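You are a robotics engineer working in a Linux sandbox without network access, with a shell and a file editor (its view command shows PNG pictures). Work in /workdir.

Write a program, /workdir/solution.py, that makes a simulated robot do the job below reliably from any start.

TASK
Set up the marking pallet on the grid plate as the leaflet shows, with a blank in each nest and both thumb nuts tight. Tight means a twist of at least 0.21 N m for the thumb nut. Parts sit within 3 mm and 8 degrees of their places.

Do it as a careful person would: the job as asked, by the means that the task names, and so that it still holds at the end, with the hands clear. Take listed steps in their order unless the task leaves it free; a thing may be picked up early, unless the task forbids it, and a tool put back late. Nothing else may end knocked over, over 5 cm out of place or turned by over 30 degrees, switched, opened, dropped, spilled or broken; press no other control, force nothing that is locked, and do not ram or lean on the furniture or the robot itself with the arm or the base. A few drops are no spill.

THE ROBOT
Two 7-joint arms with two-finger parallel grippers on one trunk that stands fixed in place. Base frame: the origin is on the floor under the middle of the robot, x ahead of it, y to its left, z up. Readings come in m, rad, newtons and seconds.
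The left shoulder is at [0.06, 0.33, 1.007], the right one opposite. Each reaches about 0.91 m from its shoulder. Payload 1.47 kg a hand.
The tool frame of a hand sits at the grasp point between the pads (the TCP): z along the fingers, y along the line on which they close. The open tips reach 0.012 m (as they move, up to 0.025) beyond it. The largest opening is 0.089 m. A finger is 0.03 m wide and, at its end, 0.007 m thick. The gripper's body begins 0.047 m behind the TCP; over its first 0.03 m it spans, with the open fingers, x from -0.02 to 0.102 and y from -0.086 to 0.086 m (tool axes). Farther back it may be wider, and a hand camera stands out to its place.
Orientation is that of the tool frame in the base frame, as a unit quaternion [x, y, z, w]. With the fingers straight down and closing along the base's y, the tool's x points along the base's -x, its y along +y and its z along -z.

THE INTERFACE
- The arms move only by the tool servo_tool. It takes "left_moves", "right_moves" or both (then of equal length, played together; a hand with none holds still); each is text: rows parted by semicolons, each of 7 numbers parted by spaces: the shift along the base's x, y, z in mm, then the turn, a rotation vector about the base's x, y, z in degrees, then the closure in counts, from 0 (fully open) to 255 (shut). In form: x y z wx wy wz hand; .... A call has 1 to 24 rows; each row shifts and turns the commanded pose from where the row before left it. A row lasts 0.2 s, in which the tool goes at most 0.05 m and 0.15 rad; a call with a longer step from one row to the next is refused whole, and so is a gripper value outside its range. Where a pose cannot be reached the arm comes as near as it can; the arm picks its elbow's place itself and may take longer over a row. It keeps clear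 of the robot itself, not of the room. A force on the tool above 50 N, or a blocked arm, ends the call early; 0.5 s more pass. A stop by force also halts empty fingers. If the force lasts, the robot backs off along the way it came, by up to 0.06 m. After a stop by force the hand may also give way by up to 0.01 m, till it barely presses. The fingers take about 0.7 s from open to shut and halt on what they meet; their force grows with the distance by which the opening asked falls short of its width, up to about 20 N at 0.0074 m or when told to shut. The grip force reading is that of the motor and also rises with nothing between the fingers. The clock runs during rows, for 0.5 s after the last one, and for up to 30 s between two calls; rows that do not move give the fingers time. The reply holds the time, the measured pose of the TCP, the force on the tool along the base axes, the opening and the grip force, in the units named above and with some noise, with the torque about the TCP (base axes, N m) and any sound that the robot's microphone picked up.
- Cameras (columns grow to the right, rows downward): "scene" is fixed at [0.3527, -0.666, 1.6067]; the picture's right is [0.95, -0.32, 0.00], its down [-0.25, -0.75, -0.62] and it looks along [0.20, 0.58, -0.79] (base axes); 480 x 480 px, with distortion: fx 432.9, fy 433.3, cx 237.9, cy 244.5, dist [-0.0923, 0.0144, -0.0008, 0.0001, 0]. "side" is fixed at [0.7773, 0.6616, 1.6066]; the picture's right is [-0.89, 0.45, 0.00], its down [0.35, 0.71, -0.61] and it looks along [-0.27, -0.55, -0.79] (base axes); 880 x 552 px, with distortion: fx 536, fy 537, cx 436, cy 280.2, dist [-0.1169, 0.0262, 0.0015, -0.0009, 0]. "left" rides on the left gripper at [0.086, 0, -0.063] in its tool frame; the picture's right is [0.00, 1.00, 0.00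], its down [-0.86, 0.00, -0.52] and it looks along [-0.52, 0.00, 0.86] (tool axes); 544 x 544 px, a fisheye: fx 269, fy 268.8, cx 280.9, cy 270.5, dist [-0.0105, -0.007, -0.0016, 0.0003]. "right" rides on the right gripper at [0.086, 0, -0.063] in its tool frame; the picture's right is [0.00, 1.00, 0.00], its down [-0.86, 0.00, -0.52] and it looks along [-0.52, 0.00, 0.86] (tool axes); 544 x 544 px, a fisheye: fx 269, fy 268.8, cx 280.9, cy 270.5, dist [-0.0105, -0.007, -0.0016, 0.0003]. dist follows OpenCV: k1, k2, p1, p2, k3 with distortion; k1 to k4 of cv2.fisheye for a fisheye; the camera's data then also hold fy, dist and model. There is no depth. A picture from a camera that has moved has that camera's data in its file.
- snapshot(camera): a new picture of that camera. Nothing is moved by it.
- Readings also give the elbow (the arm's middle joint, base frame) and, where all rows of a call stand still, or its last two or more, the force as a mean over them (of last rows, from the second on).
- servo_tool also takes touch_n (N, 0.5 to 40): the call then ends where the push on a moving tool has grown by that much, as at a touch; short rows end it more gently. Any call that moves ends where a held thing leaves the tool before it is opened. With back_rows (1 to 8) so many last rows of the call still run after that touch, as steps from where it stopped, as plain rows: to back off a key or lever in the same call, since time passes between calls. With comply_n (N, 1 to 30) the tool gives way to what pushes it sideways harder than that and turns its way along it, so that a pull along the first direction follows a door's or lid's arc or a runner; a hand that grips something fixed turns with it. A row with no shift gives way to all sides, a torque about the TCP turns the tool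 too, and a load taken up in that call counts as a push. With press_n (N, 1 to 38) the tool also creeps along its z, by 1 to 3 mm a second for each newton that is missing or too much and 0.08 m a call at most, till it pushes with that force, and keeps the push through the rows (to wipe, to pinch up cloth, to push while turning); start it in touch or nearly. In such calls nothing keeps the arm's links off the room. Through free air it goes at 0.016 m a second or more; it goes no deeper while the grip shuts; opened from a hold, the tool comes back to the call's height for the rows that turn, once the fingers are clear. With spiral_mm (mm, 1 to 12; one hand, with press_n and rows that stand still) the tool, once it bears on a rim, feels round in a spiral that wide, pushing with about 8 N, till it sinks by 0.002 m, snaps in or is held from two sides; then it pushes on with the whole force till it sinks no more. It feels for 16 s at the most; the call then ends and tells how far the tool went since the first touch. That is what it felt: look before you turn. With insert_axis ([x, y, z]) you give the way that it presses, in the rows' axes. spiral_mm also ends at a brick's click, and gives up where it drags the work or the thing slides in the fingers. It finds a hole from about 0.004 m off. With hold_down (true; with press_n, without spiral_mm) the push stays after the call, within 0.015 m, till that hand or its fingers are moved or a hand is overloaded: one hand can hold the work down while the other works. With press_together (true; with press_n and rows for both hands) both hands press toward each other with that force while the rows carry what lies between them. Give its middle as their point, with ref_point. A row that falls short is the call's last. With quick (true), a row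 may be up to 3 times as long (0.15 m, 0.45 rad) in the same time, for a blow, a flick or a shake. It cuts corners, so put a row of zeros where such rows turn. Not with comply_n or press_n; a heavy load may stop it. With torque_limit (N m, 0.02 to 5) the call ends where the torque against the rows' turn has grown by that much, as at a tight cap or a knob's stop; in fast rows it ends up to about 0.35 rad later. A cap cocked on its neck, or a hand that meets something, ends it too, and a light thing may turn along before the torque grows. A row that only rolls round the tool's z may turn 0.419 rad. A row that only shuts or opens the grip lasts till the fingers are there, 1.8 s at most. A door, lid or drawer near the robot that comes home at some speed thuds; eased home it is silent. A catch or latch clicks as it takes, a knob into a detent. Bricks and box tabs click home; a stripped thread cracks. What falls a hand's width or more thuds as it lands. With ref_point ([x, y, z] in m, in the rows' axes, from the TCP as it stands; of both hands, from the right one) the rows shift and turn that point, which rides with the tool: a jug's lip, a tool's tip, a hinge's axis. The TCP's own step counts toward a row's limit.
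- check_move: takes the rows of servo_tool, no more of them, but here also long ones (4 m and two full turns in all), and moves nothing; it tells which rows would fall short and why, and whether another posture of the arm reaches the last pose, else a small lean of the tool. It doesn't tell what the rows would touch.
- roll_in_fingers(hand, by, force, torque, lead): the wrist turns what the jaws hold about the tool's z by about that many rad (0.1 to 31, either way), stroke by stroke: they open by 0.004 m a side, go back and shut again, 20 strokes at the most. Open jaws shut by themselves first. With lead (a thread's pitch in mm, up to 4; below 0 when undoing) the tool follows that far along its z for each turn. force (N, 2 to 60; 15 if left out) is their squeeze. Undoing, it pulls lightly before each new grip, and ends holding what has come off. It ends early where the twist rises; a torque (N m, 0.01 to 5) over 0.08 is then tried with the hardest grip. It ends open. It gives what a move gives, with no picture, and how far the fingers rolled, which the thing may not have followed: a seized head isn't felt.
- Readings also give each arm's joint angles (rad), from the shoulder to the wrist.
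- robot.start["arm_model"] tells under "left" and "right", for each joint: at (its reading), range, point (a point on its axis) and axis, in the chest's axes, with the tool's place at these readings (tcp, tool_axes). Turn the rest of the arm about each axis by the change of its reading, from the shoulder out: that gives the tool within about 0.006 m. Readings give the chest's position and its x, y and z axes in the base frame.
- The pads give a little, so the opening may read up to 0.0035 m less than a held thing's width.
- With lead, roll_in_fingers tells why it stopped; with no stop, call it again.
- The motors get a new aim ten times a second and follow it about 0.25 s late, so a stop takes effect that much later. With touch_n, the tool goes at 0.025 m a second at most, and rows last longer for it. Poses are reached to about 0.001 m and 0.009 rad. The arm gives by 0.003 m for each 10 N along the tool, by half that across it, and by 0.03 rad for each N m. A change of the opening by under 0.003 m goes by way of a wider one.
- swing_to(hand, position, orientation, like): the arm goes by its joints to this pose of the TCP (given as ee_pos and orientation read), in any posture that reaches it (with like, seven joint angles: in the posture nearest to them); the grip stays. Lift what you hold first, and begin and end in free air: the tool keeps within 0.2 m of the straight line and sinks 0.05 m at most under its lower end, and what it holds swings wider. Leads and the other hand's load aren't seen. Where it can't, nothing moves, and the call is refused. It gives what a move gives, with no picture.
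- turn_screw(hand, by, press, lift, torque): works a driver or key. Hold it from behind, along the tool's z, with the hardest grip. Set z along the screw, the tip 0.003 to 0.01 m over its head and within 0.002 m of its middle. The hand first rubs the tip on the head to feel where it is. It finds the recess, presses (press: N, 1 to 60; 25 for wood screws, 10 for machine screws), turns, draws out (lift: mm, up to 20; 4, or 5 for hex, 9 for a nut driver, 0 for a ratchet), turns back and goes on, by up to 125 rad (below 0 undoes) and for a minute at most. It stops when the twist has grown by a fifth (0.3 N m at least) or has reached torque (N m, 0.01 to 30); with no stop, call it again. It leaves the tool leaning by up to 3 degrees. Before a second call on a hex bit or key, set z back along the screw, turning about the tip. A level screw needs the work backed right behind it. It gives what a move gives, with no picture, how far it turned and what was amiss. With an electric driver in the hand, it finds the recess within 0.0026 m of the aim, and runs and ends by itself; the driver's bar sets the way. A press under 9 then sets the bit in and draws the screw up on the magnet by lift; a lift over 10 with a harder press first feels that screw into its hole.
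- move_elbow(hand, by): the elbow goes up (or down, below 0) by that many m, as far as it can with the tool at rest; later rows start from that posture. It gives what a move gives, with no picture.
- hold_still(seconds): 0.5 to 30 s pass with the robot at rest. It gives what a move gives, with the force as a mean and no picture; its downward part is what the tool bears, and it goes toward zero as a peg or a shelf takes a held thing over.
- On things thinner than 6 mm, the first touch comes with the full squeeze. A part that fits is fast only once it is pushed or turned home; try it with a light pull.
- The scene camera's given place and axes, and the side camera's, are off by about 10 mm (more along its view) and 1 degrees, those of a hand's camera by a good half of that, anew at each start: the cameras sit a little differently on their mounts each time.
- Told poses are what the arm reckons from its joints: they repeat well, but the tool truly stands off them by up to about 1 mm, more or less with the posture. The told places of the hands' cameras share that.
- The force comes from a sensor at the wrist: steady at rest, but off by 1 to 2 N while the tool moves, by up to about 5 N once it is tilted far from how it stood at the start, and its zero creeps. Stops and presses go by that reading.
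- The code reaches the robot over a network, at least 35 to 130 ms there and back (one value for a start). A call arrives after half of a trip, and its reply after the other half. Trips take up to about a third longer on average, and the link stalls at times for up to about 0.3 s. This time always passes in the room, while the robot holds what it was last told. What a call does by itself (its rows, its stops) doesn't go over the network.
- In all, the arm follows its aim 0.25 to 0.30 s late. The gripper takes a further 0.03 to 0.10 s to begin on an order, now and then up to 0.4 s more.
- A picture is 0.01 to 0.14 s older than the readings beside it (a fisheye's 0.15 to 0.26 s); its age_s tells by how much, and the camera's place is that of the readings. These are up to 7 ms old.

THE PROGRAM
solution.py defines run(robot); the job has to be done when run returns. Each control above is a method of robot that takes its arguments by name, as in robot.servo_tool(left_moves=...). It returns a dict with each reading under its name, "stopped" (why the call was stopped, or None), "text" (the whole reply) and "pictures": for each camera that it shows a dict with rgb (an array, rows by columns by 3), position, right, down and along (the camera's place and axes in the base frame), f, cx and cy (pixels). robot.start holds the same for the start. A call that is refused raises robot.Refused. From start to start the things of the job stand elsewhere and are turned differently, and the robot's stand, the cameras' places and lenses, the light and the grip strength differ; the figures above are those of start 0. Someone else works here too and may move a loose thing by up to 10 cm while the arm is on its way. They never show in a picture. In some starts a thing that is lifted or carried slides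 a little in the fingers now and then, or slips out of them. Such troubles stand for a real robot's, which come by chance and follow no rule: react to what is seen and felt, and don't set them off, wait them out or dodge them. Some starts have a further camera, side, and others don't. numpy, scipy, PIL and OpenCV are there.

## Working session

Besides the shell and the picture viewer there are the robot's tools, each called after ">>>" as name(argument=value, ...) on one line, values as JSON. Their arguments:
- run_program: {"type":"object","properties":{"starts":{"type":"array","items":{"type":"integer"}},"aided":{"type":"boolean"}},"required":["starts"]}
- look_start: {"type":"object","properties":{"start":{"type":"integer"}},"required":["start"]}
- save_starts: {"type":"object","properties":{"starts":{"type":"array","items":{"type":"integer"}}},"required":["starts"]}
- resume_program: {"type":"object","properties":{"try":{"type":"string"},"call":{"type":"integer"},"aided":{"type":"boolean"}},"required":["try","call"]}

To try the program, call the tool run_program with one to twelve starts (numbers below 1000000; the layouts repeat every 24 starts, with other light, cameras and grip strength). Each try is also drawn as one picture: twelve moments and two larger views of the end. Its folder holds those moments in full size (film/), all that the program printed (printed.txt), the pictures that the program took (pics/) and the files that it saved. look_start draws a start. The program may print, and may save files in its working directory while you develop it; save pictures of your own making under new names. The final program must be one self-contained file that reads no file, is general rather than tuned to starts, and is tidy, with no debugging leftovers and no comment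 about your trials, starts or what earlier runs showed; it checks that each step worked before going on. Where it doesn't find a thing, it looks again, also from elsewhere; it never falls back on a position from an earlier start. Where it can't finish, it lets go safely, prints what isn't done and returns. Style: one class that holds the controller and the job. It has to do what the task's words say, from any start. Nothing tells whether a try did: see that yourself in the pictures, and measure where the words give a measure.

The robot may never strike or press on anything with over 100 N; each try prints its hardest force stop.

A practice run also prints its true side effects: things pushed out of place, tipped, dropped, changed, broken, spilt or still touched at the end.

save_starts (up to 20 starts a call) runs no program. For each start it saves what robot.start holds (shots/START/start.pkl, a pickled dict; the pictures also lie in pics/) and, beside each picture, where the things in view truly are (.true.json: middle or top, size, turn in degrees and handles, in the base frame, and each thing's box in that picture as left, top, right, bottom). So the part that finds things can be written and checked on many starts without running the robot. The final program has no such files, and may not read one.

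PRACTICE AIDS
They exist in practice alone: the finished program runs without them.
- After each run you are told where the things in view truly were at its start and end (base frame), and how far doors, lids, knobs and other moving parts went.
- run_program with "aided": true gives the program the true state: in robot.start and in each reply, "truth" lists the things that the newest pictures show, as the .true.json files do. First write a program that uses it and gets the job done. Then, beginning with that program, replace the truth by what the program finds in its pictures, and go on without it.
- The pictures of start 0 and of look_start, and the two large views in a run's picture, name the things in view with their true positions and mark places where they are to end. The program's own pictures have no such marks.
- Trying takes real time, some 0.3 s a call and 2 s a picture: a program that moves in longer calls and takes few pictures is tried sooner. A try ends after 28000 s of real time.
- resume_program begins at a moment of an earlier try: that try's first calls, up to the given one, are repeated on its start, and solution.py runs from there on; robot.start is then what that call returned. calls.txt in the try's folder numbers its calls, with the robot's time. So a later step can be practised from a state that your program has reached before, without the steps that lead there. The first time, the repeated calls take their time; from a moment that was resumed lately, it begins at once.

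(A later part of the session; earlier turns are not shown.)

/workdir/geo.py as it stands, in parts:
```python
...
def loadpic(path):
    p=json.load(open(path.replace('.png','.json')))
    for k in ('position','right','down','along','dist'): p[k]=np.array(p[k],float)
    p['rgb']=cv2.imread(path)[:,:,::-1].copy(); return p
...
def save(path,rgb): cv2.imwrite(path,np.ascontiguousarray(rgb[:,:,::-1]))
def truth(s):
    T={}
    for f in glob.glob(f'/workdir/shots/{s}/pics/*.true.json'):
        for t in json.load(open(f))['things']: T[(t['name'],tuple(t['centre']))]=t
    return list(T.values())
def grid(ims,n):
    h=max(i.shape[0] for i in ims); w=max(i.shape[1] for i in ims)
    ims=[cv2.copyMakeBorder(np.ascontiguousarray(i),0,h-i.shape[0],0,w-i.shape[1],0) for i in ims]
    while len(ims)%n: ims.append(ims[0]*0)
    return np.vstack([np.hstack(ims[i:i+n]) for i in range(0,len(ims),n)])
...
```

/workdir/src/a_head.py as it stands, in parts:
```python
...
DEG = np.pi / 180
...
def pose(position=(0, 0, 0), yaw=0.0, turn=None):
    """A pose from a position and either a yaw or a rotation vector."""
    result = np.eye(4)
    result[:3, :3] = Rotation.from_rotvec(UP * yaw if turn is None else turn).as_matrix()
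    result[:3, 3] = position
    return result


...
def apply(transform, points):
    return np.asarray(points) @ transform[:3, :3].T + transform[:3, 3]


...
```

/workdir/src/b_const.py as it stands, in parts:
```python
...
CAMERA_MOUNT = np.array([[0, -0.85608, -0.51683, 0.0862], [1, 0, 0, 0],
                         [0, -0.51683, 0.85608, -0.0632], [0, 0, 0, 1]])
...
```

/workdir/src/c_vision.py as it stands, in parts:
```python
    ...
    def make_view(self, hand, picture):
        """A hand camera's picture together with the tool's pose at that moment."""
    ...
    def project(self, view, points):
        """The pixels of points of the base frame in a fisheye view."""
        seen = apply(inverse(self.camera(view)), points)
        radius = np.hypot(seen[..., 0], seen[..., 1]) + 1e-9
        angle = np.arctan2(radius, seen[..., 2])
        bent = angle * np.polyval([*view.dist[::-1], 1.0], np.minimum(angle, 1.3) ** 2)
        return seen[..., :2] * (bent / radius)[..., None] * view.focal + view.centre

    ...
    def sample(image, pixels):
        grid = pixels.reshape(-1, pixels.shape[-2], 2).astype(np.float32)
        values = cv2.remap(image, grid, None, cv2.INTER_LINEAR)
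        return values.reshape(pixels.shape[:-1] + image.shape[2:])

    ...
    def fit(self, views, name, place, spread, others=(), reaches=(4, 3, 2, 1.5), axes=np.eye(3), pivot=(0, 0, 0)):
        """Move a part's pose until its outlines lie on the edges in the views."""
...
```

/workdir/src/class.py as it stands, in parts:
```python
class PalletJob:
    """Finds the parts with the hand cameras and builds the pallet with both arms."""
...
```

```bash
cd /workdir && cat src/a_head.py src/b_const.py src/class.py src/c_vision.py
```

```text
"""Set up the marking pallet on the grid plate as its leaflet shows.

Lengths are in metres and angles in radians.  Poses are 4x4 matrices.  A part's frame has its
origin in the middle of its foot and z up.  The plate's frame has its origin in the middle of its
top, x to the right and y to the back as seen from the side with the yellow stripe.
"""
from types import SimpleNamespace as Record

import cv2
import numpy as np
from scipy import ndimage
from scipy.optimize import least_squares
from scipy.spatial import ConvexHull
from scipy.spatial.transform import Rotation

MM = 0.001
DEG = np.pi / 180
UP = np.array([0.0, 0.0, 1.0])
HANDS = ("right", "left")
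SIDE = {"right": -1, "left": 1}


def pose(position=(0, 0, 0), yaw=0.0, turn=None):
    """A pose from a position and either a yaw or a rotation vector."""
    result = np.eye(4)
    result[:3, :3] = Rotation.from_rotvec(UP * yaw if turn is None else turn).as_matrix()
    result[:3, 3] = position
    return result


def tool_pose(position, yaw, tilt):
    """The hand's pose with its camera toward yaw and its fingers leaning that way by tilt."""
    out = np.array([np.cos(yaw), np.sin(yaw), 0.0])
    x, z = out * np.cos(tilt) + UP * np.sin(tilt), out * np.sin(tilt) - UP * np.cos(tilt)
    result = pose(position)
    result[:3, :3] = np.column_stack([x, np.cross(z, x), z])
    return result


def apply(transform, points):
    return np.asarray(points) @ transform[:3, :3].T + transform[:3, 3]


def inverse(transform):
    return np.linalg.inv(transform)


def yaw_of(transform):
    return np.arctan2(transform[1, 0] - transform[0, 1], transform[0, 0] + transform[1, 1])


def wrap(angle, period=2 * np.pi):
    return (angle + period / 2) % period - period / 2


def norm(vectors):
    return np.linalg.norm(vectors, axis=-1)


def ring(diameter, z, at=(0, 0), sides=32):
    """The corners of a level regular polygon, from millimetres."""
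    angles = (np.arange(sides) + 0.5) * 2 * np.pi / sides
    return MM * np.column_stack([at[0] + diameter / 2 * np.cos(angles),
                                 at[1] + diameter / 2 * np.sin(angles), np.full(sides, z)])


def rectangle(length, width, z, at=(0, 0)):
    """The corners of a level rectangle, from millimetres."""
    return MM * np.array([(at[0] + i * length / 2, at[1] + j * width / 2, z)
                          for i, j in ((1, 1), (-1, 1), (-1, -1), (1, -1))])


def solid(*outlines):
    """The convex body round some outlines: its corners and its faces' planes."""
    corners = np.vstack(outlines)
    planes = ConvexHull(corners).equations
    _, distinct = np.unique(planes.round(5), axis=0, return_index=True)
    return Record(corners=corners, planes=planes[distinct])


def cylinder(diameter, low, high, bevel=0.0, at=(0, 0), sides=32):
    narrow = diameter - 2 * bevel
    return solid(ring(narrow, low, at, sides), ring(diameter, low + bevel, at, sides),
                 ring(diameter, high - bevel, at, sides), ring(narrow, high, at, sides))


def box(length, width, low, high, at=(0, 0)):
    return solid(rectangle(length, width, low, at), rectangle(length, width, high, at))


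# The hand camera's nominal place in the tool frame; its columns are right, down and along.
CAMERA_MOUNT = np.array([[0, -0.85608, -0.51683, 0.0862], [1, 0, 0, 0],
                         [0, -0.51683, 0.85608, -0.0632], [0, 0, 0, 1]])
BENCH = 0.74
PLATE_HEIGHT = 0.020
HOLES = [(25 * i, 40 * j) for i in range(-5, 6) for j in (-1, 0, 1) if j or abs(i) < 5]
STUDS = [(-125, 0), (125, 0)]
NEST_HOLES = [ring(11, 14, (0, y)) for y in (-40, 40)]


def kind(solids, marks=(), period=0.0, colour=None):
    return Record(solids=solids, marks=marks, period=period, colour=colour)


KINDS = {
    "plate": kind([box(290, 124, -16, 0)] + [cylinder(8, 0, 41, 1, at) for at in STUDS],
                  [ring(10.4, 0, at, 16) for at in HOLES], np.pi),
    "pin": kind([cylinder(10, 0, 30, 1.5)]),
    "target": kind([cylinder(20, 12, 27, 0.7), cylinder(10, 0, 12, 1.0)], [ring(15, 27), ring(6, 27)]),
    "spacer": kind([cylinder(20, 0, 27)], [ring(9, 27)]),
    "nut": kind([cylinder(28, 0, 14, 1.0)], [ring(8, 14)]),
    "round nest": kind([box(50, 104, 0, 14)], NEST_HOLES + [ring(37, 14)], np.pi),
    "oblong nest": kind([box(50, 104, 0, 14)], NEST_HOLES + [rectangle(29, 45, 14)], np.pi),
    "hexagon nest": kind([box(50, 104, 0, 14)], NEST_HOLES + [ring(38.1, 14, sides=6)], np.pi),
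    "round blank": kind([cylinder(36, 0, 20, 0.7)]),
    "oblong blank": kind([box(28, 44, 0, 20)], (), np.pi),
    "hexagon blank": kind([cylinder(36.95, 0, 20, 0.7, sides=6)], (), np.pi / 3),
    "mask": kind([box(284, 44, 0, 3)] + [box(120, 3, 3, 18, (0, y)) for y in (-20.5, 20.5)],
                 [ring(9, 3, at) for at in STUDS] + [rectangle(20, 20, 3, (x, 0)) for x in (-75, 0, 75)], np.pi),
}

IMAGE_CIRCLE = 284
FAINT_EDGE = 0.025
EDGE_NOISE = 0.8

# The arm: shoulder to wrist at full stretch (less a margin), and the wrist's place behind the TCP.
STRETCH = 0.642
WRIST_BACK, WRIST_ASIDE = 0.2468, 0.076
FULL_OPENING = 0.0889

class PalletJob:
    """Finds the parts with the hand cameras and builds the pallet with both arms."""

    def __init__(self, robot):
        self.robot = robot
        self.now = robot.start
        chest, axes = np.array(self.now["chest position"]), np.array(self.now["chest axes"])
        self.shoulder = {hand: chest + self.now["arm_model"][hand]["point"][0] @ axes for hand in HANDS}
        self.mount = {hand: CAMERA_MOUNT for hand in HANDS}
        self.closure = {hand: 0 for hand in HANDS}
        self.hand_shapes = {}

    # ------------------------------------------------------------------ pictures and outlines

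    def make_view(self, hand, picture):
        """A hand camera's picture together with the tool's pose at that moment."""
        tool = pose(self.now[hand + "_ee_pos"])
        axes = np.column_stack([picture[name] for name in ("right", "down", "along")])
        tool[:3, :3] = Rotation.from_matrix(axes @ CAMERA_MOUNT[:3, :3].T).as_matrix()
        image = cv2.GaussianBlur(picture["rgb"].astype(np.float32), (0, 0), 0.6)
        return Record(hand=hand, tool=tool, image=image, opening=self.now[hand + "_opening"],
                      focal=np.array([picture["f"], picture["fy"]]), dist=picture["dist"],
                      centre=np.array([picture["cx"], picture["cy"]]))

    def camera(self, view):
        return view.tool @ self.mount[view.hand]

    def project(self, view, points):
        """The pixels of points of the base frame in a fisheye view."""
        seen = apply(inverse(self.camera(view)), points)
        radius = np.hypot(seen[..., 0], seen[..., 1]) + 1e-9
        angle = np.arctan2(radius, seen[..., 2])
        bent = angle * np.polyval([*view.dist[::-1], 1.0], np.minimum(angle, 1.3) ** 2)
        return seen[..., :2] * (bent / radius)[..., None] * view.focal + view.centre

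    @staticmethod
    def sample(image, pixels):
        grid = pixels.reshape(-1, pixels.shape[-2], 2).astype(np.float32)
        values = cv2.remap(image, grid, None, cv2.INTER_LINEAR)
        return values.reshape(pixels.shape[:-1] + image.shape[2:])

    def in_frame(self, view, points):
        pixels = self.project(view, points)
        inside = (pixels > 8).all(-1) & (pixels < np.array(view.image.shape[1::-1]) - 9).all(-1)
        return inside & (norm(pixels - view.centre) < IMAGE_CIRCLE)

    @staticmethod
    def hidden(eye, points, body, margin=0.0):
        """Which of the points a convex body hides from the eye, all in the body's frame."""
        normals, offsets = body.planes[:, :3], body.planes[:, 3]
        at_eye = normals @ eye + offsets - margin * np.hypot(normals[:, 0], normals[:, 1])
        rays = points - eye
        rate = rays @ normals.T
        crossing = -at_eye / np.where(np.abs(rate) < 1e-12, 1e-12, rate)
        enter = np.where(rate <= -1e-12, crossing, 0.0).max(1)
        leave = np.where(rate > -1e-12, crossing, np.inf).min(1)
        return enter < np.minimum(leave, 1 - 1.5 * MM / norm(rays))

    def visible(self, view, points, others=()):
        """Which of the points are in the picture, not behind the hand or one of the others."""
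        eye = self.camera(view)[:3, 3]
        seen = self.in_frame(view, points)
        blockers = [(view.tool, self.hand_solids(view.opening))]
        blockers += [(part.pose, KINDS[part.kind].solids) for part in others]
        for place, bodies in blockers:
            back = inverse(place)
            for body in bodies:
                seen[seen] = ~self.hidden(apply(back, eye), apply(back, points[seen]), body, 1.2 * MM)
        return seen

    def outline(self, view, name, place, others=(), spacing=2.0):
        """Visible points on a part's silhouette and marks, with their tangents, in its frame."""
        shape = KINDS[name]
        to_camera = inverse(self.camera(view)) @ place
        eye = inverse(to_camera)[:3, 3]
        toward = Rotation.align_vectors([UP], [-eye])[0].as_matrix()
        loops = [(mark, None) for mark in shape.marks if eye[2] > mark[0, 2]]
        for body in shape.solids:
            rays = (body.corners - eye) @ toward.T
            flat = (rays[:, :2] / np.maximum(rays[:, 2:], MM)).astype(np.float32)
            loops.append((body.corners[cv2.convexHull(flat, returnPoints=False)[:, 0]], body))
        points, tangents, numbers = [], [], []
        for number, (corners, owner) in enumerate(loops):
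            closed = np.vstack([corners, corners[:1]])
            run = np.concatenate([[0], np.cumsum(norm(np.diff(apply(to_camera, closed) / norm(closed - eye)[:, None], axis=0)))])
            count = max(8, int(run[-1] * view.focal[0] / spacing))
            stations = (np.arange(count) + 0.5) * run[-1] / count
            on_loop = np.column_stack([np.interp(stations, run, closed[:, axis]) for axis in range(3)])
            along = np.roll(on_loop, -1, 0) - np.roll(on_loop, 1, 0)
            free = np.ones(count, bool)
            for body in shape.solids:
                if body is not owner:
                    free &= ~self.hidden(eye, on_loop, body)
            points.append(on_loop[free])
            tangents.append(along[free] / norm(along[free])[:, None])
            numbers.append(np.full(free.sum(), number))
        points, tangents, numbers = np.vstack(points), np.vstack(tangents), np.concatenate(numbers)
        seen = self.visible(view, apply(place, points), others)
        return Record(view=view, points=points[seen], tangents=tangents[seen], loops=numbers[seen])

    def across(self, line, place):
        """An outline's pixels and the directions across it in the picture."""
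        pixels = self.project(line.view, apply(place, line.points))
        ahead = self.project(line.view, apply(place, line.points + 1e-4 * line.tangents)) - pixels
        return pixels, ahead[:, ::-1] * (1, -1) / (norm(ahead)[:, None] + 1e-12)

    def contrast(self, line, pixels, normals, offsets):
        """The relative contrast across an outline at these offsets, evened out along it."""
        profiles = self.sample(line.view.image, pixels[:, None] + offsets[:, None] * normals[:, None])
        joined = (norm(np.diff(pixels, axis=0)) < 5) & (np.diff(line.loops) == 0)
        for _ in range(3):
            flow = np.diff(profiles, axis=0) * joined[:, None, None] / 3
            profiles[:-1] += flow
            profiles[1:] -= flow
        slope = norm(np.gradient(profiles, offsets, axis=1)) / np.sqrt(3)
        return slope / (profiles.mean((1, 2))[:, None] + 12)

    def find_edges(self, line, place, reach):
        """For each point of an outline: the likeliest edge's pixel, its direction and weight."""
        pixels, normals = self.across(line, place)
        offsets = np.arange(-np.ceil(reach) - 1.5, np.ceil(reach) + 1.6, 0.5)
        strength = self.contrast(line, pixels, normals, offsets)
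        inner = strength[:, 1:-1]
        peaks = (inner >= strength[:, :-2]) & (inner > strength[:, 2:])
        merit = peaks * np.sqrt(inner) * np.exp(-0.5 * (offsets[1:-1] / reach) ** 2)
        rows, best = np.arange(len(pixels)), merit.argmax(1) + 1
        before, peak, after = (strength[rows, best + step] for step in (-1, 0, 1))
        shift = offsets[best] + 0.25 * np.clip((before - after) / np.minimum(before - 2 * peak + after, -1e-9), -1, 1)
        weight = (merit.max(1) > 0) * peak ** 2 / (peak ** 2 + FAINT_EDGE ** 2)
        return pixels + shift[:, None] * normals, normals, weight, shift

    def fit(self, views, name, place, spread, others=(), reaches=(4, 3, 2, 1.5), axes=np.eye(3), pivot=(0, 0, 0)):
        """Move a part's pose until its outlines lie on the edges in the views."""
        spread = np.array(spread, float)
        free = np.flatnonzero(spread)
        frame = pose(apply(place, pivot))
        frame[:3, :3] = axes
        start = inverse(frame) @ place

        def moved(change):
            return frame @ pose(change[:3], turn=change[3:]) @ start

        change, support, count, information = np.zeros(6), 0.0, 0, np.eye(len(free))
        for reach in reaches:
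            lines = [self.outline(view, name, moved(change), others) for view in views]
            lines = [line for line in lines if len(line.points) > 7]
            if not lines:
                break
            edges = [self.find_edges(line, moved(change), reach) for line in lines]
            weight = np.concatenate([edge[2] for edge in edges])

            def misfit(change):
                trial = moved(change)
                return np.concatenate([((self.project(line.view, apply(trial, line.points)) - edge[0]) * edge[1]).sum(1)
                                       for line, edge in zip(lines, edges)])

            error = misfit(change)
            slopes = np.column_stack([(misfit(change + 1e-6 * np.eye(6)[i]) - error) / 1e-6 for i in free]) * spread[free]
            step = np.zeros(len(free))
            for _ in range(6):
                trust = weight / (1 + ((error + slopes @ step) / (0.35 * reach)) ** 2) ** 2 / EDGE_NOISE ** 2
                information = slopes.T @ (trust[:, None] * slopes) + np.eye(len(free))
                step = -np.linalg.solve(information, slopes.T @ (trust * error) + change[free] / spread[free])
            change[free] += step * spread[free]
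            support, count = np.mean(weight * np.exp(-0.5 * ((error + slopes @ step) / 0.8) ** 2)), len(error)
        doubt = np.zeros(6)
        doubt[free] = np.sqrt(np.diag(np.linalg.inv(information))) * spread[free]
        return Record(pose=moved(change), change=change, doubt=doubt, support=support, count=count)
```

```bash
cd /workdir && cat src/d_hand.py src/e_plate.py src/h_motion.py src/rec.py dev.py geo.py t1.py x/collect.py
```

```text
    # ------------------------------------------------------------------ the hand's own shape

    @staticmethod
    def tip_length(opening):
        """How far the finger tips reach beyond the TCP; the fingers swing on 55 mm links."""
        return np.sqrt(0.055 ** 2 - (opening / 2 - 0.009) ** 2) - 0.030

    def hand_solids(self, opening):
        """The fingers and the gripper's body in the tool frame."""
        key = round(opening / MM)
        if key not in self.hand_shapes:
            half, tip = key / 2, self.tip_length(key * MM) / MM
            bodies = [box(76, 124, -150, -75)]
            for side in (-1, 1):
                bodies += [box(31, 7, tip - 20, tip, (0, side * (half + 3.5))),
                           box(31, 15, tip - 45, tip - 19, (0, side * (half + 7.5))),
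                           solid(rectangle(36, 20, tip - 38, (0, side * (half + 10))),
                                 rectangle(40, 42, tip - 60, (0, side * (half + 21))),
                                 rectangle(40, 50, -85, (0, side * 30)))]
            self.hand_shapes[key] = bodies
        return self.hand_shapes[key]

    # ------------------------------------------------------------------ the plate and the cameras

    def look_down(self, view, middle, half, height, step):
        """The view redrawn as a map of a level square, and that map's points."""
        ticks = np.arange(-half, half, step)
        x, y = np.meshgrid(middle[0] + ticks, middle[1] + ticks, indexing="ij")
        points = np.dstack([x, y, np.full(x.shape, height)])
        return self.sample(view.image, self.project(view, points)), points

    def spot_plate(self, view, height):
        """The plate's pose from the grid of dark holes in one view, and how well that matches."""
        picture, points = self.look_down(view, self.camera(view)[:2, 3], 0.36, height, MM)
        grey = picture.mean(2)
        round_about = cv2.morphologyEx(grey, cv2.MORPH_CLOSE, cv2.getStructuringElement(cv2.MORPH_ELLIPSE, (17, 17)))
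        dark = (grey < 0.6 * round_about).astype(np.uint8)
        _, _, sizes, middles = cv2.connectedComponentsWithStats(dark)
        holes = middles[(sizes[:, 4] > 30) & (sizes[:, 4] < 130) & (sizes[:, 2:4].max(1) < 16)][:, ::-1]
        holes = points[0, 0, :2] + holes * MM
        grid = MM * np.array(HOLES)
        best, best_count = None, 0
        gaps = norm(holes[:, None] - holes[None])
        for first, second in np.argwhere(np.triu(np.abs(gaps - 0.075) < 0.005)):
            along = (holes[second] - holes[first]) / 0.075
            axes = np.array([along, [-along[1], along[0]]])
            local = (holes - holes[first]) @ np.linalg.inv(axes)
            cells = np.round(local / (0.025, 0.04))
            on_grid = norm(local - cells * (0.025, 0.04)) < 3.5 * MM
            if on_grid.sum() <= best_count:
                continue
            misses = norm(local[on_grid][None, :, None] + grid[:, None, None] - grid[None, None])
            counts = (misses.min(2) < 3.5 * MM).sum(1)
            if counts.max() > best_count:
                origin = holes[first] - grid[counts.argmax()] @ axes
                best, best_count = pose([*origin, height], np.arctan2(along[1], along[0])), counts.max()
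        return best, best_count

    def calibrate(self, sightings):
        """Correct both cameras' mounts so that all sightings of the plate agree on one level pose."""
        corners = rectangle(250, 80, 0)

        def unpack(values):
            mounts = {hand: CAMERA_MOUNT @ pose(values[6 * i:6 * i + 3], turn=values[6 * i + 3:6 * i + 6])
                      for i, hand in enumerate(HANDS)}
            return mounts, pose(values[12:15], values[15])

        def misfit(values):
            mounts, plate = unpack(values)
            errors = [values[:12] / np.tile([0.005] * 3 + [0.015] * 3, 2)]
            for hand, tool, in_camera in sightings:
                error = apply(tool @ mounts[hand] @ in_camera, corners) - apply(plate, corners)
                errors += [error.mean(0) / (0.4 * MM), (error - error.mean(0)).ravel() / (0.4 * MM)]
            return np.concatenate(errors)

        hand, tool, in_camera = sightings[0]
        first = tool @ self.mount[hand] @ in_camera
        result = least_squares(misfit, [0] * 12 + [*first[:3, 3], yaw_of(first)], x_scale=MM, loss="soft_l1", f_scale=2)
        self.mount, plate = unpack(result.x)
        return plate, result

    # ------------------------------------------------------------------ moving

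    def call(self, control, **arguments):
        reply = getattr(self.robot, control)(**arguments)
        if "left_ee_pos" in reply:
            self.now = reply
        return reply

    def tool(self, hand):
        return pose(self.now[hand + "_ee_pos"], turn=Rotation.from_quat(self.now[hand + "_orientation"]).as_rotvec())

    def snapshot(self, hand):
        return self.make_view(hand, self.call("snapshot", camera=hand)["pictures"][hand])

    def outward(self, hand, position):
        """The direction from the hand's shoulder to a place."""
        offset = np.asarray(position)[:2] - self.shoulder[hand][:2]
        return np.arctan2(offset[1], offset[0])

    def stretch(self, hand, tool):
        """How far from the shoulder the wrist has to be for this pose of the tool."""
        offset = tool[:3, 3] - WRIST_BACK * tool[:3, 2] - self.shoulder[hand]
        along = offset @ tool[:3, 2]
        return np.hypot(along, norm(offset - along * tool[:3, 2]) - WRIST_ASIDE)

    def stance(self, hand, tool):
        """A tool pose as distance, bearing and height from the shoulder, twist and tilt."""
        bearing = self.outward(hand, tool[:3, 3])
        yaw = np.arctan2(tool[0, 1], -tool[1, 1])
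        return np.array([norm(tool[:2, 3] - self.shoulder[hand][:2]), bearing, tool[2, 3],
                         wrap(yaw - bearing), np.arctan2(tool[2, 0], -tool[2, 2])])

    def from_stance(self, hand, stance):
        distance, bearing, height, twist, tilt = stance
        position = self.shoulder[hand][:2] + distance * np.array([np.cos(bearing), np.sin(bearing)])
        return tool_pose([*position, height], bearing + twist, tilt)

    def follow(self, hand, path, step=0.04, still=0, **options):
        """Lead the tool through some poses; True unless it was stopped or fell short."""
        rows, last = [], self.tool(hand)
        for goal in path:
            shift = goal[:3, 3] - last[:3, 3]
            turn = Rotation.from_matrix(goal[:3, :3] @ last[:3, :3].T).as_rotvec()
            count = int(np.ceil(max(norm(shift) / step, norm(turn) / 0.145, 1)))
            rows += [np.r_[shift / MM, turn / DEG] / count] * count
            last = goal
        rows += [np.zeros(6)] * still
        for first in range(0, len(rows), 24):
            text = "; ".join(" ".join(f"{value:.3f}" for value in row) + f" {self.closure[hand]}" for row in rows[first:first + 24])
            if self.call("servo_tool", **{hand + "_moves": text}, **options)["stopped"]:
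                return False
        return norm(self.tool(hand)[:3, 3] - last[:3, 3]) < 4 * MM

    def set_opening(self, hand, opening):
        """Choose the opening that the next rows ask for."""
        self.closure[hand] = int(np.clip(round(255 * (1 - opening / FULL_OPENING)), 0, 255))

    def sweep(self, hand, start, goal, inward=0.0, upward=0.0):
        """Poses on an arc round the shoulder, bowed inward and upward and kept within reach."""
        first, last = self.stance(hand, start), self.stance(hand, goal)
        change = last - first
        length = norm(goal[:3, 3] - start[:3, 3]) + 2.5 * (inward + upward)
        count = int(np.ceil(max(length / 0.036, np.hypot(change[1] + change[3], change[4]) / 0.135, 1)))
        path = []
        for share in np.arange(1, count) / count:
            stance = first + share * change + np.sin(np.pi * share) * np.array([-inward, 0, upward, 0, 0])
            stance[0] -= 1.1 * max(0.0, self.stretch(hand, self.from_stance(hand, stance)) - STRETCH)
            path.append(self.from_stance(hand, stance))
        return path + [goal]



class Recorder:
    def __init__(self, robot):
        import pickle, time
        self.robot, self.start, self.Refused = robot, robot.start, robot.Refused
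        self.f = open('log.pkl', 'wb'); self.pickle = pickle; self.t0 = time.time()
        self.put('start', {}, robot.start)
    def put(self, name, kw, r):
        import time
        r = dict(r); r['pictures'] = {k: {a: (cv2.imencode('.png', b)[1] if a == 'rgb' else b) for a, b in p.items()} for k, p in r.get('pictures', {}).items()}
        self.pickle.dump((name, kw, r, time.time() - self.t0), self.f); self.f.flush()
    def __getattr__(self, name):
        def f(**kw):
            r = getattr(self.robot, name)(**kw); self.put(name, kw, r); return r
        return f
import sys; sys.path.insert(0,'/workdir')
from geo import readlog, grid, save, truth, glob
import numpy as np, cv2
np.set_printoptions(suppress=True,precision=2,linewidth=170)
def source(parts,init=''):
    r=lambda n:open(f'/workdir/src/{n}.py').read()
    return r('a_head')+r('b_const')+'\nclass PalletJob:\n'+init+''.join(r(p) for p in parts)
INIT='''
    def __init__(self):
        self.mount={h:CAMERA_MOUNT.copy() for h in HANDS}; self.hand_shapes={}
'''
exec(source(sorted(f.split('/')[-1][:-3] for f in glob.glob('/workdir/src/[c-g]_*.py')),INIT),globals())
def views_of(d,J):
    V=[]
    for n,kw,r,t in readlog(d):
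        if 'left_ee_pos' in r: J.now=r
        if n=='snapshot' and kw['camera'] in HANDS:
            v=J.make_view(kw['camera'],r['pictures'][kw['camera']]); v.raw=r['pictures'][kw['camera']]; v.t=J.now['time_s']; V.append(v)
    return V
def draw(J,v,items,scale=2,gain=None,crop=None,others=()):
    im=v.image*(gain or 120/np.median(v.image[100:400,100:440]))
    im=cv2.resize(np.clip(im,0,255).astype(np.uint8),None,fx=scale,fy=scale,interpolation=cv2.INTER_CUBIC)
    allp=[]
    for name,T in items:
        l=J.outline(v,name,T,others,spacing=max(1.5,5/scale))
        px=(J.project(v,apply(T,l.points))+0.5)*scale-0.5; allp.append(px)
        for p in px: cv2.circle(im,(int(p[0]*8),int(p[1]*8)),5,(255,0,255),-1,cv2.LINE_AA,3)
    if crop:
        px=np.vstack(allp); c=((px.min(0)+px.max(0))/2) if len(px) else (272*scale,272*scale)
        im=cv2.getRectSubPix(im,(crop,crop),(int(c[0])+.5,int(c[1])+.5))
    return im
def draw_hand(J,v,im,scale):
    for b in J.hand_solids(v.opening):
        C=b.corners; H=ConvexHull(C)
        for a in range(len(C)):
            for c in range(a):
                on=(np.abs(C[[a,c]]@b.planes[:,:3].T+b.planes[:,3])<1e-6).all(0).sum()
                if on>=2:
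                    px=(J.project(v,apply(v.tool,np.linspace(C[a],C[c],12)))+.5)*scale-.5
                    cv2.polylines(im,[(px*8).astype(np.int32)],False,(255,255,0),1,cv2.LINE_AA,3)
import pickle,cv2,numpy as np,json,glob
def L(s): return pickle.load(open(f'/workdir/shots/{s}/start.pkl','rb'))
def loadpic(path):
    p=json.load(open(path.replace('.png','.json')))
    for k in ('position','right','down','along','dist'): p[k]=np.array(p[k],float)
    p['rgb']=cv2.imread(path)[:,:,::-1].copy(); return p
def K(p): return np.array([[p['f'],0,p['cx']],[0,p['fy'],p['cy']],[0,0,1.]])
def Rm(p): return np.array([p['right'],p['down'],p['along']],float)
def ray(p,uv):
    uv=np.array(uv,float).reshape(-1,1,2)
    if p['model']=='fisheye': n=cv2.fisheye.undistortPoints(uv,K(p),np.array(p['dist'],float))
    else: n=cv2.undistortPoints(uv,K(p),np.array(p['dist'],float))
    n=n.reshape(-1,2); d=np.c_[n,np.ones(len(n))]@Rm(p)
    return d/np.linalg.norm(d,axis=1,keepdims=True)
def proj(p,P):
    P=np.array(P,float); sh=P.shape[:-1]
    q=(P.reshape(-1,3)-p['position'])@Rm(p).T
    k=p['dist']
    if p['model']=='fisheye':
        r=np.hypot(q[:,0],q[:,1])+1e-12; t=np.arctan2(r,q[:,2]); t2=t*t
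        td=t*(1+t2*(k[0]+t2*(k[1]+t2*(k[2]+t2*k[3]))))
        x=q[:,0]/r*td; y=q[:,1]/r*td
    else:
        a=q[:,0]/q[:,2]; b=q[:,1]/q[:,2]; r2=a*a+b*b; g=1+r2*(k[0]+r2*(k[1]+r2*k[4]))
        x=a*g+2*k[2]*a*b+k[3]*(r2+2*a*a); y=b*g+k[2]*(r2+2*b*b)+2*k[3]*a*b
    return np.stack([p['f']*x+p['cx'],p['fy']*y+p['cy']],-1).reshape(sh+(2,))
def onz(p,uv,z):
    d=ray(p,uv); return p['position']+d*((z-p['position'][2])/d[:,2:3])
def tri(obs):
    A=np.zeros((3,3));b=np.zeros(3)
    for p,uv in obs:
        d=ray(p,uv)[0]; M=np.eye(3)-np.outer(d,d); A+=M; b+=M@p['position']
    return np.linalg.solve(A,b)
def warp(p,o,ex,ey,w,h,res):
    u,v=np.meshgrid(np.arange(w),np.arange(h))
    P=np.array(o)+u[...,None]*res*np.array(ex)+v[...,None]*res*np.array(ey)
    m=proj(p,P).astype(np.float32)
    return cv2.remap(p['rgb'],m[...,0],m[...,1],cv2.INTER_CUBIC)
def save(path,rgb): cv2.imwrite(path,np.ascontiguousarray(rgb[:,:,::-1]))
def truth(s):
    T={}
    for f in glob.glob(f'/workdir/shots/{s}/pics/*.true.json'):
        for t in json.load(open(f))['things']: T[(t['name'],tuple(t['centre']))]=t
    return list(T.values())
def grid(ims,n):
    h=max(i.shape[0] for i in ims); w=max(i.shape[1] for i in ims)
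    ims=[cv2.copyMakeBorder(np.ascontiguousarray(i),0,h-i.shape[0],0,w-i.shape[1],0) for i in ims]
    while len(ims)%n: ims.append(ims[0]*0)
    return np.vstack([np.hstack(ims[i:i+n]) for i in range(0,len(ims),n)])
def readlog(d):
    out=[]
    with open(d+'/log.pkl','rb') as f:
        while True:
            try: n,kw,r,t=pickle.load(f)
            except Exception: break
            for p in r['pictures'].values(): p['rgb']=cv2.imdecode(p['rgb'],-1)
            out.append((n,kw,r,t))
    return out
from scipy.spatial.transform import Rotation as Rot
def corr(p,e):
    q=dict(p); R=Rm(p); q['position']=p['position']+R.T@e[:3]
    R2=Rot.from_rotvec(e[3:6]).as_matrix().T@R; q['right'],q['down'],q['along']=R2; return q
def elev(p,xy,half=0.025,z0=0.732,z1=0.81,res=0.0002):
    """picture rectified on the upright plane through xy that faces the camera; ticks every 5 mm"""
    d=np.array([*(np.array(xy)-p['position'][:2]),0]); d/=np.linalg.norm(d); r=np.array([d[1],-d[0],0])
    im=warp(p,np.array([*xy,z1])-r*half,r,[0,0,-1],int(2*half/res),int((z1-z0)/res),res)
    im=np.clip(im*(150/np.median(im)),0,255).astype(np.uint8)
    for z in np.arange(0.74,z1,0.005):
        v=int((z1-z)/res); im[v,:12 if round(z*1000)%10 else 25]=(255,255,0)
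    for u in np.arange(0,2*half,0.005): im[-12:,int(u/res)]=(255,255,0)
    return im
from dev import *
import time,pickle
for s in (0,1,3,5,7,8,10,11,13,15,19,22):
    d=f'runs/007_start{s}'
    J=PalletJob(); V=views_of(d,J); t=time.time()
    tr=[x for x in truth(s) if x['name']=='grid plate'][0]
    P=pose([*tr['centre'][:2],0.76],tr['yaw']*DEG)
    sight=[];sup=[]
    for v in V[8:]:
        p,n=J.spot_plate(v,0.76)
        if abs(wrap(yaw_of(p)-yaw_of(P)))>1.5: p=p@pose(yaw=np.pi)
        k=np.round((inverse(p)@P)[0,3]/0.025); p=p@pose([k*0.025,0,0])
        f=J.fit([v],'plate',p,[.01]*3+[.03]*3,reaches=(6,5,4,3,2,1.5))
        sup.append(f'{n}/{int(k)}/{f.support:.2f}')
        sight.append((v.hand,v.tool,inverse(J.camera(v))@f.pose))
    Q,r=J.calibrate(sight); e=(Q[:3,3]-P[:3,3])*1000
    s2=[(h,pose(v.raw['position']-T[:3,:3]@CAMERA_MOUNT[:3,3],turn=Rotation.from_matrix(T[:3,:3]).as_rotvec()),c) for (h,T,c),v in zip(sight,V[8:])]
    M=J.mount; Q2,r2=J.calibrate(s2)
    print(s,' '.join(sup),e,round(np.std(r.fun[12:])*.4,2),(Q2[:3,3]-P[:3,3])*1000,round(np.std(r2.fun[12:])*.4,2),r.x[[0,1,2,6,7,8]]*1000)
    pickle.dump((M,Q),open(d+'/cal.pkl','wb'))
for n,kw,r,t in readlog('runs/007_start10'):
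    if n=='servo_tool':
        h=list(kw)[0].split('_')[0]; print(h[0],np.array(r[h+'_joint angles']),end=' | ')


def run(robot):
    J=PalletJob(Recorder(robot))
    def go(h,T):
        ok=J.follow(h,J.sweep(h,J.tool(h),T),still=2)
        if not ok: print('SHORT',h,T[:3,3],J.tool(h)[:3,3],J.now['stopped'])
    def at(h,x,y,z,twist,tilt): return tool_pose([x,y,z],J.outward(h,[x,y])+twist*DEG,tilt*DEG)
    park=lambda h: at(h,0.42,SIDE[h]*0.56,0.98,0,0)
    V=[]
    for h,yo,yi in (('right',-0.36,-0.10),('left',0.44,0.16)):
        J.set_opening(h,0)
        for x,y,z,t in ((0.46,yi,0.91,8),(0.66,yi,0.89,38),(0.68,yo,0.89,38),(0.48,yo,0.91,8)):
            go(h,at(h,x,y,z,0,t)); V.append(J.snapshot(h))
        go(h,park(h))
    S=[J.spot_plate(v,0.76) for v in V]; P,n=max(S,key=lambda s:s[1]); print([int(s[1]) for s in S],P[:3,3],yaw_of(P)/DEG)
    holes=apply(P,np.c_[MM*np.array(HOLES),np.zeros(31)])
    for h in HANDS[::-1]:
        J.set_opening(h,1)
        for tw,t in ((100,0),(0,0),(0,35),(-100,0)):
            best=None
            for dx in np.arange(-0.16,0.05,0.02):
                for dy in np.arange(-0.16,0.161,0.02):
                    T=at(h,P[0,3]+dx,P[1,3]+dy,0.86,tw*SIDE[h],t)
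                    if J.stretch(h,T)>0.62 or J.stance(h,T)[0]<0.4+t/200: continue
                    v=Record(**{**vars(V[0]),'hand':h,'tool':T,'opening':FULL_OPENING})
                    seen=J.visible(v,holes); sc=(1/norm(holes[seen]-J.camera(v)[:3,3])).sum()
                    if best is None or sc>best[0]: best=sc,T
            go(h,best[1]); J.snapshot(h)
        go(h,park(h))
```

View /workdir/start0/pics/000_side.png

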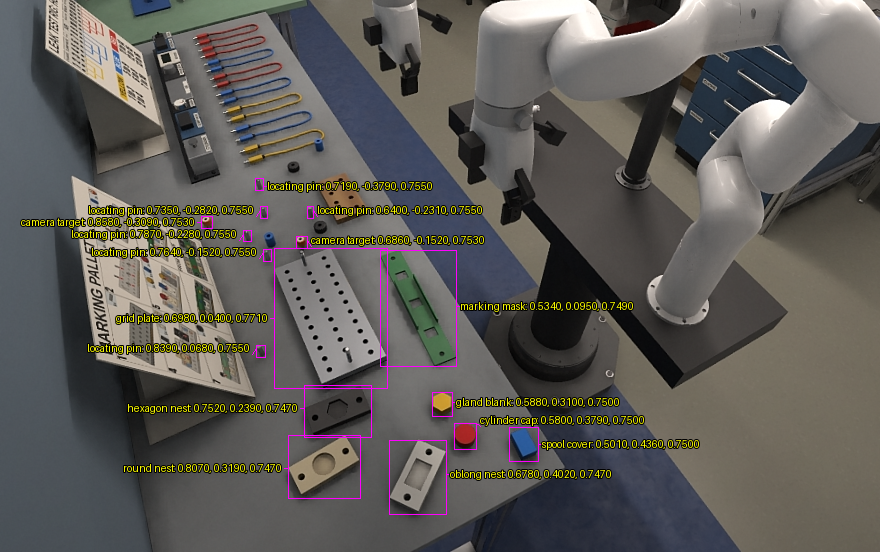

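```bash
cd /workdir && python3 -c "
from geo import *
for t in truth(3): print({k:v for k,v in t.items() if k!='box'})
"; ls runs runs/004_start3 runs/004_start3/pics
```

```text
{'name': 'grid plate', 'centre': [0.524, 0.05, 0.771], 'size': [0.29, 0.124, 0.061], 'yaw': 116.0, 'tilt': 0, 'foot_top_z': [0.74, 0.801]}
{'name': 'locating pin', 'centre': [0.459, -0.208, 0.755], 'size': [0.01, 0.01, 0.03], 'yaw': 26.0, 'tilt': 0, 'foot_top_z': [0.74, 0.77]}
{'name': 'locating pin', 'centre': [0.297, -0.132, 0.755], 'size': [0.01, 0.01, 0.03], 'yaw': 36.0, 'tilt': 0, 'foot_top_z': [0.74, 0.77]}
{'name': 'locating pin', 'centre': [0.274, -0.204, 0.755], 'size': [0.01, 0.01, 0.03], 'yaw': -158.0, 'tilt': 0, 'foot_top_z': [0.74, 0.77]}
{'name': 'locating pin', 'centre': [0.641, -0.149, 0.755], 'size': [0.01, 0.01, 0.03], 'yaw': 10.0, 'tilt': 0, 'foot_top_z': [0.74, 0.77]}
{'name': 'locating pin', 'centre': [0.432, -0.254, 0.755], 'size': [0.01, 0.01, 0.03], 'yaw': -134.0, 'tilt': 0, 'foot_top_z': [0.74, 0.77]}
{'name': 'locating pin', 'centre': [0.293, -0.017, 0.755], 'size': [0.01, 0.01, 0.03], 'yaw': -54.0, 'tilt': 0, 'foot_top_z': [0.74, 0.77]}
{'name': 'camera target', 'centre': [0.513, -0.275, 0.753], 'size': [0.02, 0.02, 0.027], 'yaw': -26.0, 'tilt': 0, 'foot_top_z': [0.74, 0.767]}
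{'name': 'camera target', 'centre': [0.278, -0.059, 0.753], 'size': [0.02, 0.02, 0.027], 'yaw': -49.0, 'tilt': 0, 'foot_top_z': [0.74, 0.767]}
{'name': 'round nest', 'centre': [0.588, 0.359, 0.747], 'size': [0.05, 0.104, 0.014], 'yaw': 58.0, 'tilt': 0, 'foot_top_z': [0.74, 0.754]}
{'name': 'cylinder cap', 'centre': [0.304, 0.393, 0.75], 'size': [0.036, 0.036, 0.02], 'yaw': -68.0, 'tilt': 0, 'foot_top_z': [0.74, 0.76]}
{'name': 'oblong nest', 'centre': [0.493, 0.502, 0.747], 'size': [0.05, 0.104, 0.014], 'yaw': 113.0, 'tilt': 0, 'foot_top_z': [0.74, 0.754]}
{'name': 'spool cover', 'centre': [0.719, 0.389, 0.75], 'size': [0.028, 0.044, 0.02], 'yaw': -156.0, 'tilt': 0, 'foot_top_z': [0.74, 0.76]}
{'name': 'hexagon nest', 'centre': [0.387, 0.471, 0.747], 'size': [0.05, 0.104, 0.014], 'yaw': 9.0, 'tilt': 0, 'foot_top_z': [0.74, 0.754]}
{'name': 'gland blank', 'centre': [0.477, 0.368, 0.75], 'size': [0.032, 0.037, 0.02], 'yaw': 152.0, 'tilt': 0, 'foot_top_z': [0.74, 0.76]}
{'name': 'marking mask', 'centre': [0.351, 0.053, 0.749], 'size': [0.284, 0.044, 0.018], 'yaw': -93.0, 'tilt': 0, 'foot_top_z': [0.74, 0.758]}
runs:
003_start3
004_start3
006_start11
006_start3
007_start0
007_start1
007_start10
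007_start11
007_start13
007_start15
007_start19
007_start22
007_start3
007_start5
007_start7
007_start8

runs/004_start3:
calls.txt
film
film.png
pics
printed.txt
solution.py

runs/004_start3/pics:
000_left.json
000_left.png
000_right.json
000_right.png
000_scene.json
000_scene.png
000_side.json
000_side.png
004_right.json
004_right.png
006_right.json
006_right.png
008_right.json
008_right.png
012_right.json
012_right.png
014_right.json
014_right.png
017_right.json
017_right.png
019_right.json
019_right.png
022_right.json
022_right.png
024_right.json
024_right.png
026_right.json
026_right.png
029_right.json
029_right.png
031_right.json
031_right.png
033_right.json
033_right.png
036_right.json
036_right.png
040_left.json
040_left.png
042_left.json
042_left.png
045_left.json
045_left.png
047_left.json
047_left.png
049_left.json
049_left.png
052_left.json
052_left.png
054_left.json
054_left.png
056_left.json
056_left.png
```

```bash
cd /workdir && python3 -c "
from geo import *
fs=sorted(glob.glob('runs/004_start3/pics/0[4-5]*_left.png'))
ims=[]
for f in fs:
    p=loadpic(f); im=p['rgb'].astype(float); im=np.clip(im*110/np.median(im[100:400,100:440]),0,255).astype(np.uint8).copy()
    cv2.putText(im,f[-12:],(5,20),0,.7,(255,255,0),2); ims.append(im)
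save('v/a.png',grid(ims,4))
"
```

```text
(no output)
```

View /workdir/v/a.png

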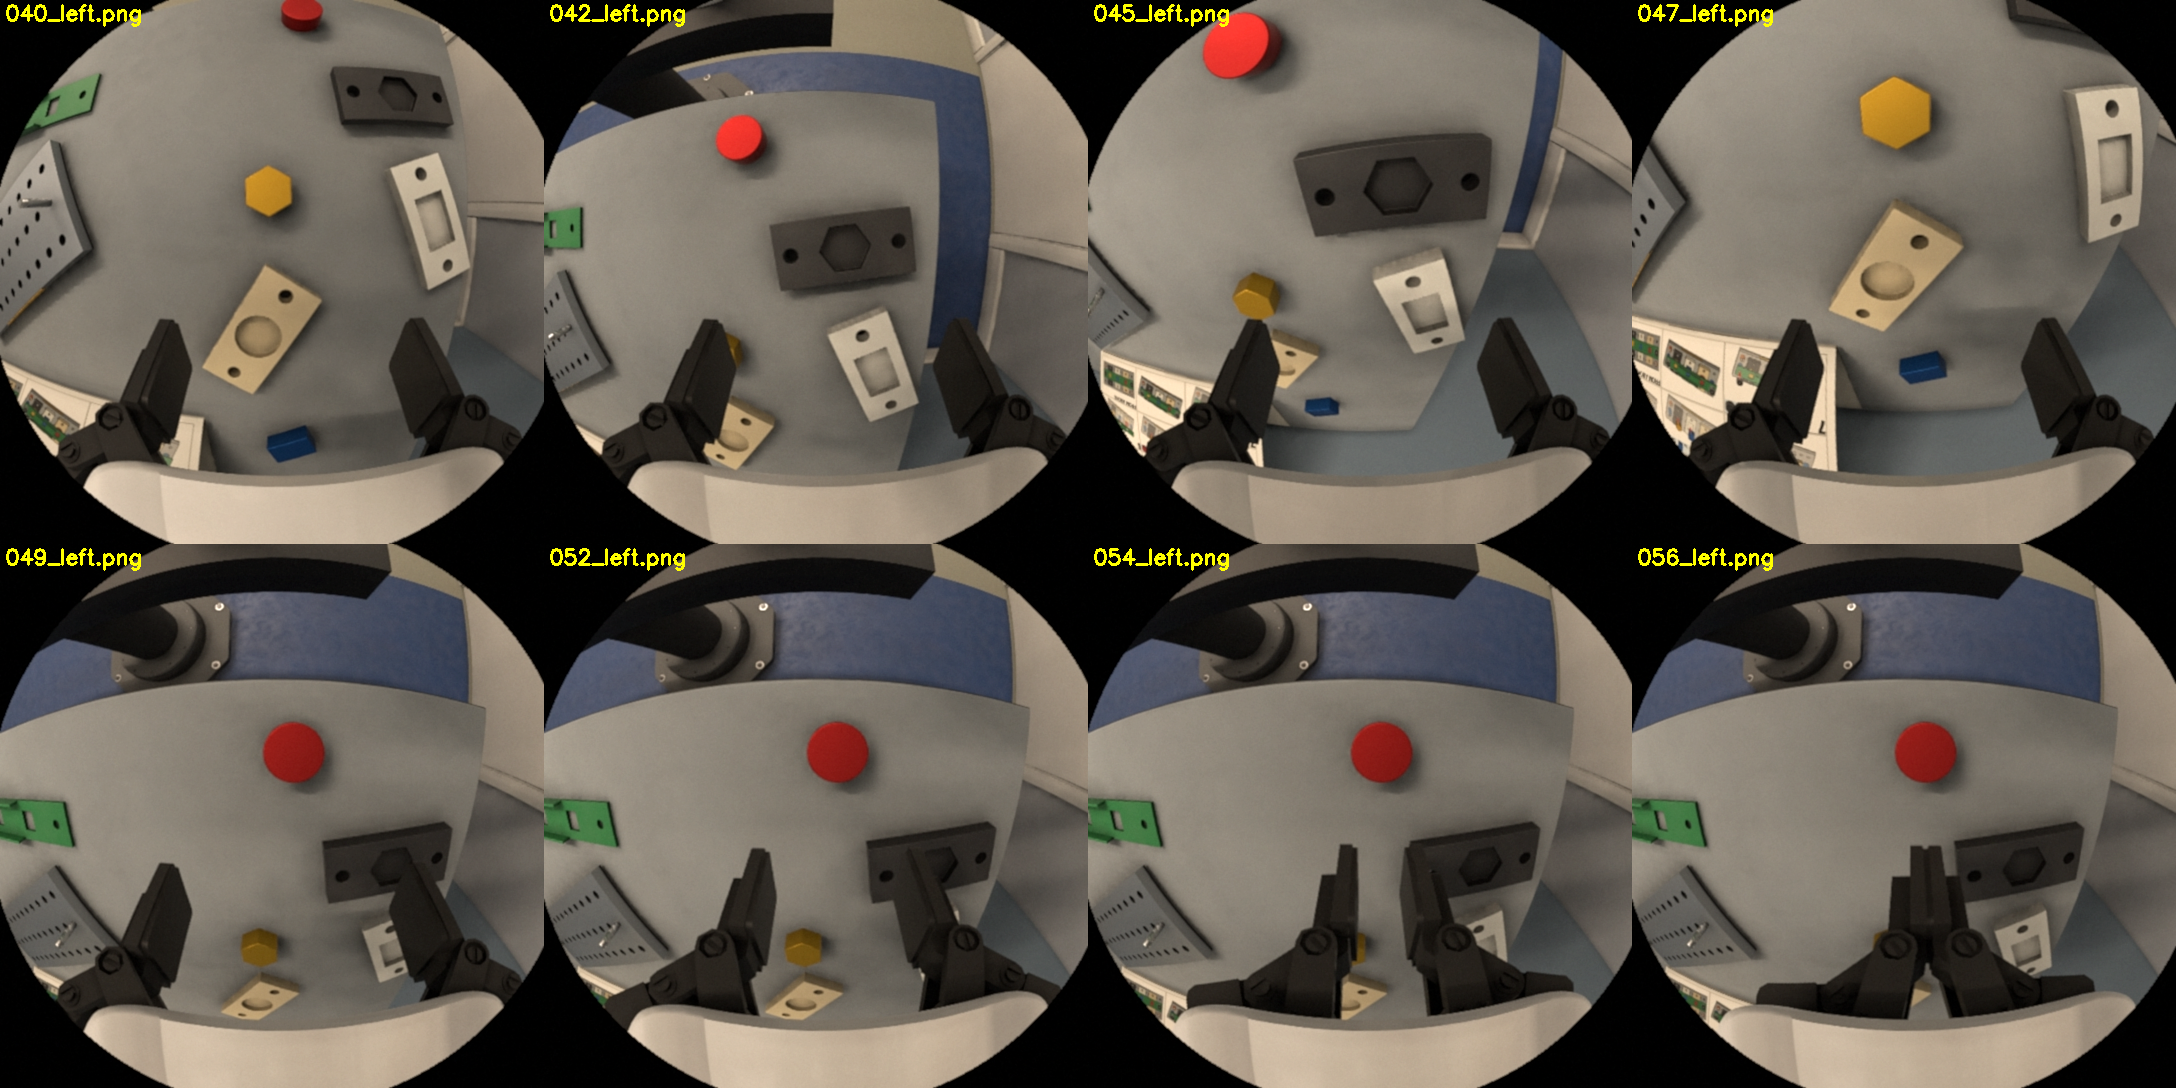

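```bash
cd /workdir && cat > t2.py <<'E'
from dev import *
from geo import loadpic
import pickle
J=PalletJob(); J.mount,P=pickle.load(open('runs/007_start3/cal.pkl','rb'))
def view(f):
    p=loadpic(f); h='left' if 'left' in f else 'right'
    R=np.column_stack([p[n] for n in('right','down','along')])@CAMERA_MOUNT[:3,:3].T
    J.now={h+'_ee_pos':p['position']-R@CAMERA_MOUNT[:3,3],h+'_opening':0.0889}
    return J.make_view(h,p)
VL=[view(f) for f in sorted(glob.glob('runs/004_start3/pics/0[4-5]*_left.png'))][:5]
VR=[view(f) for f in sorted(glob.glob('runs/004_start3/pics/0*_right.png'))][1:]
def rect(v,T,z,hx,hy,res=0.00025,gain=None):
    x,y=np.meshgrid(np.arange(-hx,hx,res),-np.arange(-hy,hy,res))
    im=J.sample(v.image,J.project(v,apply(T,np.dstack([x,y,np.full(x.shape,z)]))))
    im=np.clip(im*(gain or 130/np.median(im)),0,255).astype(np.uint8)
    for u in np.arange(-.15,.15,.005):
        c=int(round((u+hx)/res)); n=12 if round(u*1000)%10==0 else 5
        if 0<=c<im.shape[1]: im[:n,c]=(255,255,0); im[-n:,c]=(255,255,0)
        c=int(round((u+hy)/res))
        if 0<=c<im.shape[0]: im[c,:n]=(255,255,0); im[c,-n:]=(255,255,0)
    return im
if __name__=='__main__':
  T={t['name']:pose([*t['centre'][:2],0.74],t['yaw']*DEG) for t in truth(3)}
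  ims=[]
  for n,vs in (('round nest',(0,3)),('oblong nest',(0,3)),('hexagon nest',(1,2))):
    for i in vs:
        f=J.fit([VL[i]],n,T[n],[.003,.003,.002,0,0,.03]); print(n,f.change*1000,f.support)
        ims.append(rect(VL[i],f.pose,.014,.03,.06,0.0002))
  save('v/a.png',grid(ims,6))
E
python3 t2.py
```

```text
round nest [-0.39 -0.57  0.24  0.    0.   -3.43] 0.8272513417387433
round nest [-0.77 -0.35  0.13  0.    0.   -4.5 ] 0.8587810693930116
oblong nest [-1.   -0.18  0.12  0.    0.    4.34] 0.8581532225502314
oblong nest [-1.11  1.   -0.44  0.    0.    3.5 ] 0.8710403794580827
hexagon nest [ -0.77   0.34  -0.19   0.     0.   -10.26] 0.8869555494577426
hexagon nest [ -0.4    0.55   0.47   0.     0.   -11.13] 0.9089534158008464
```

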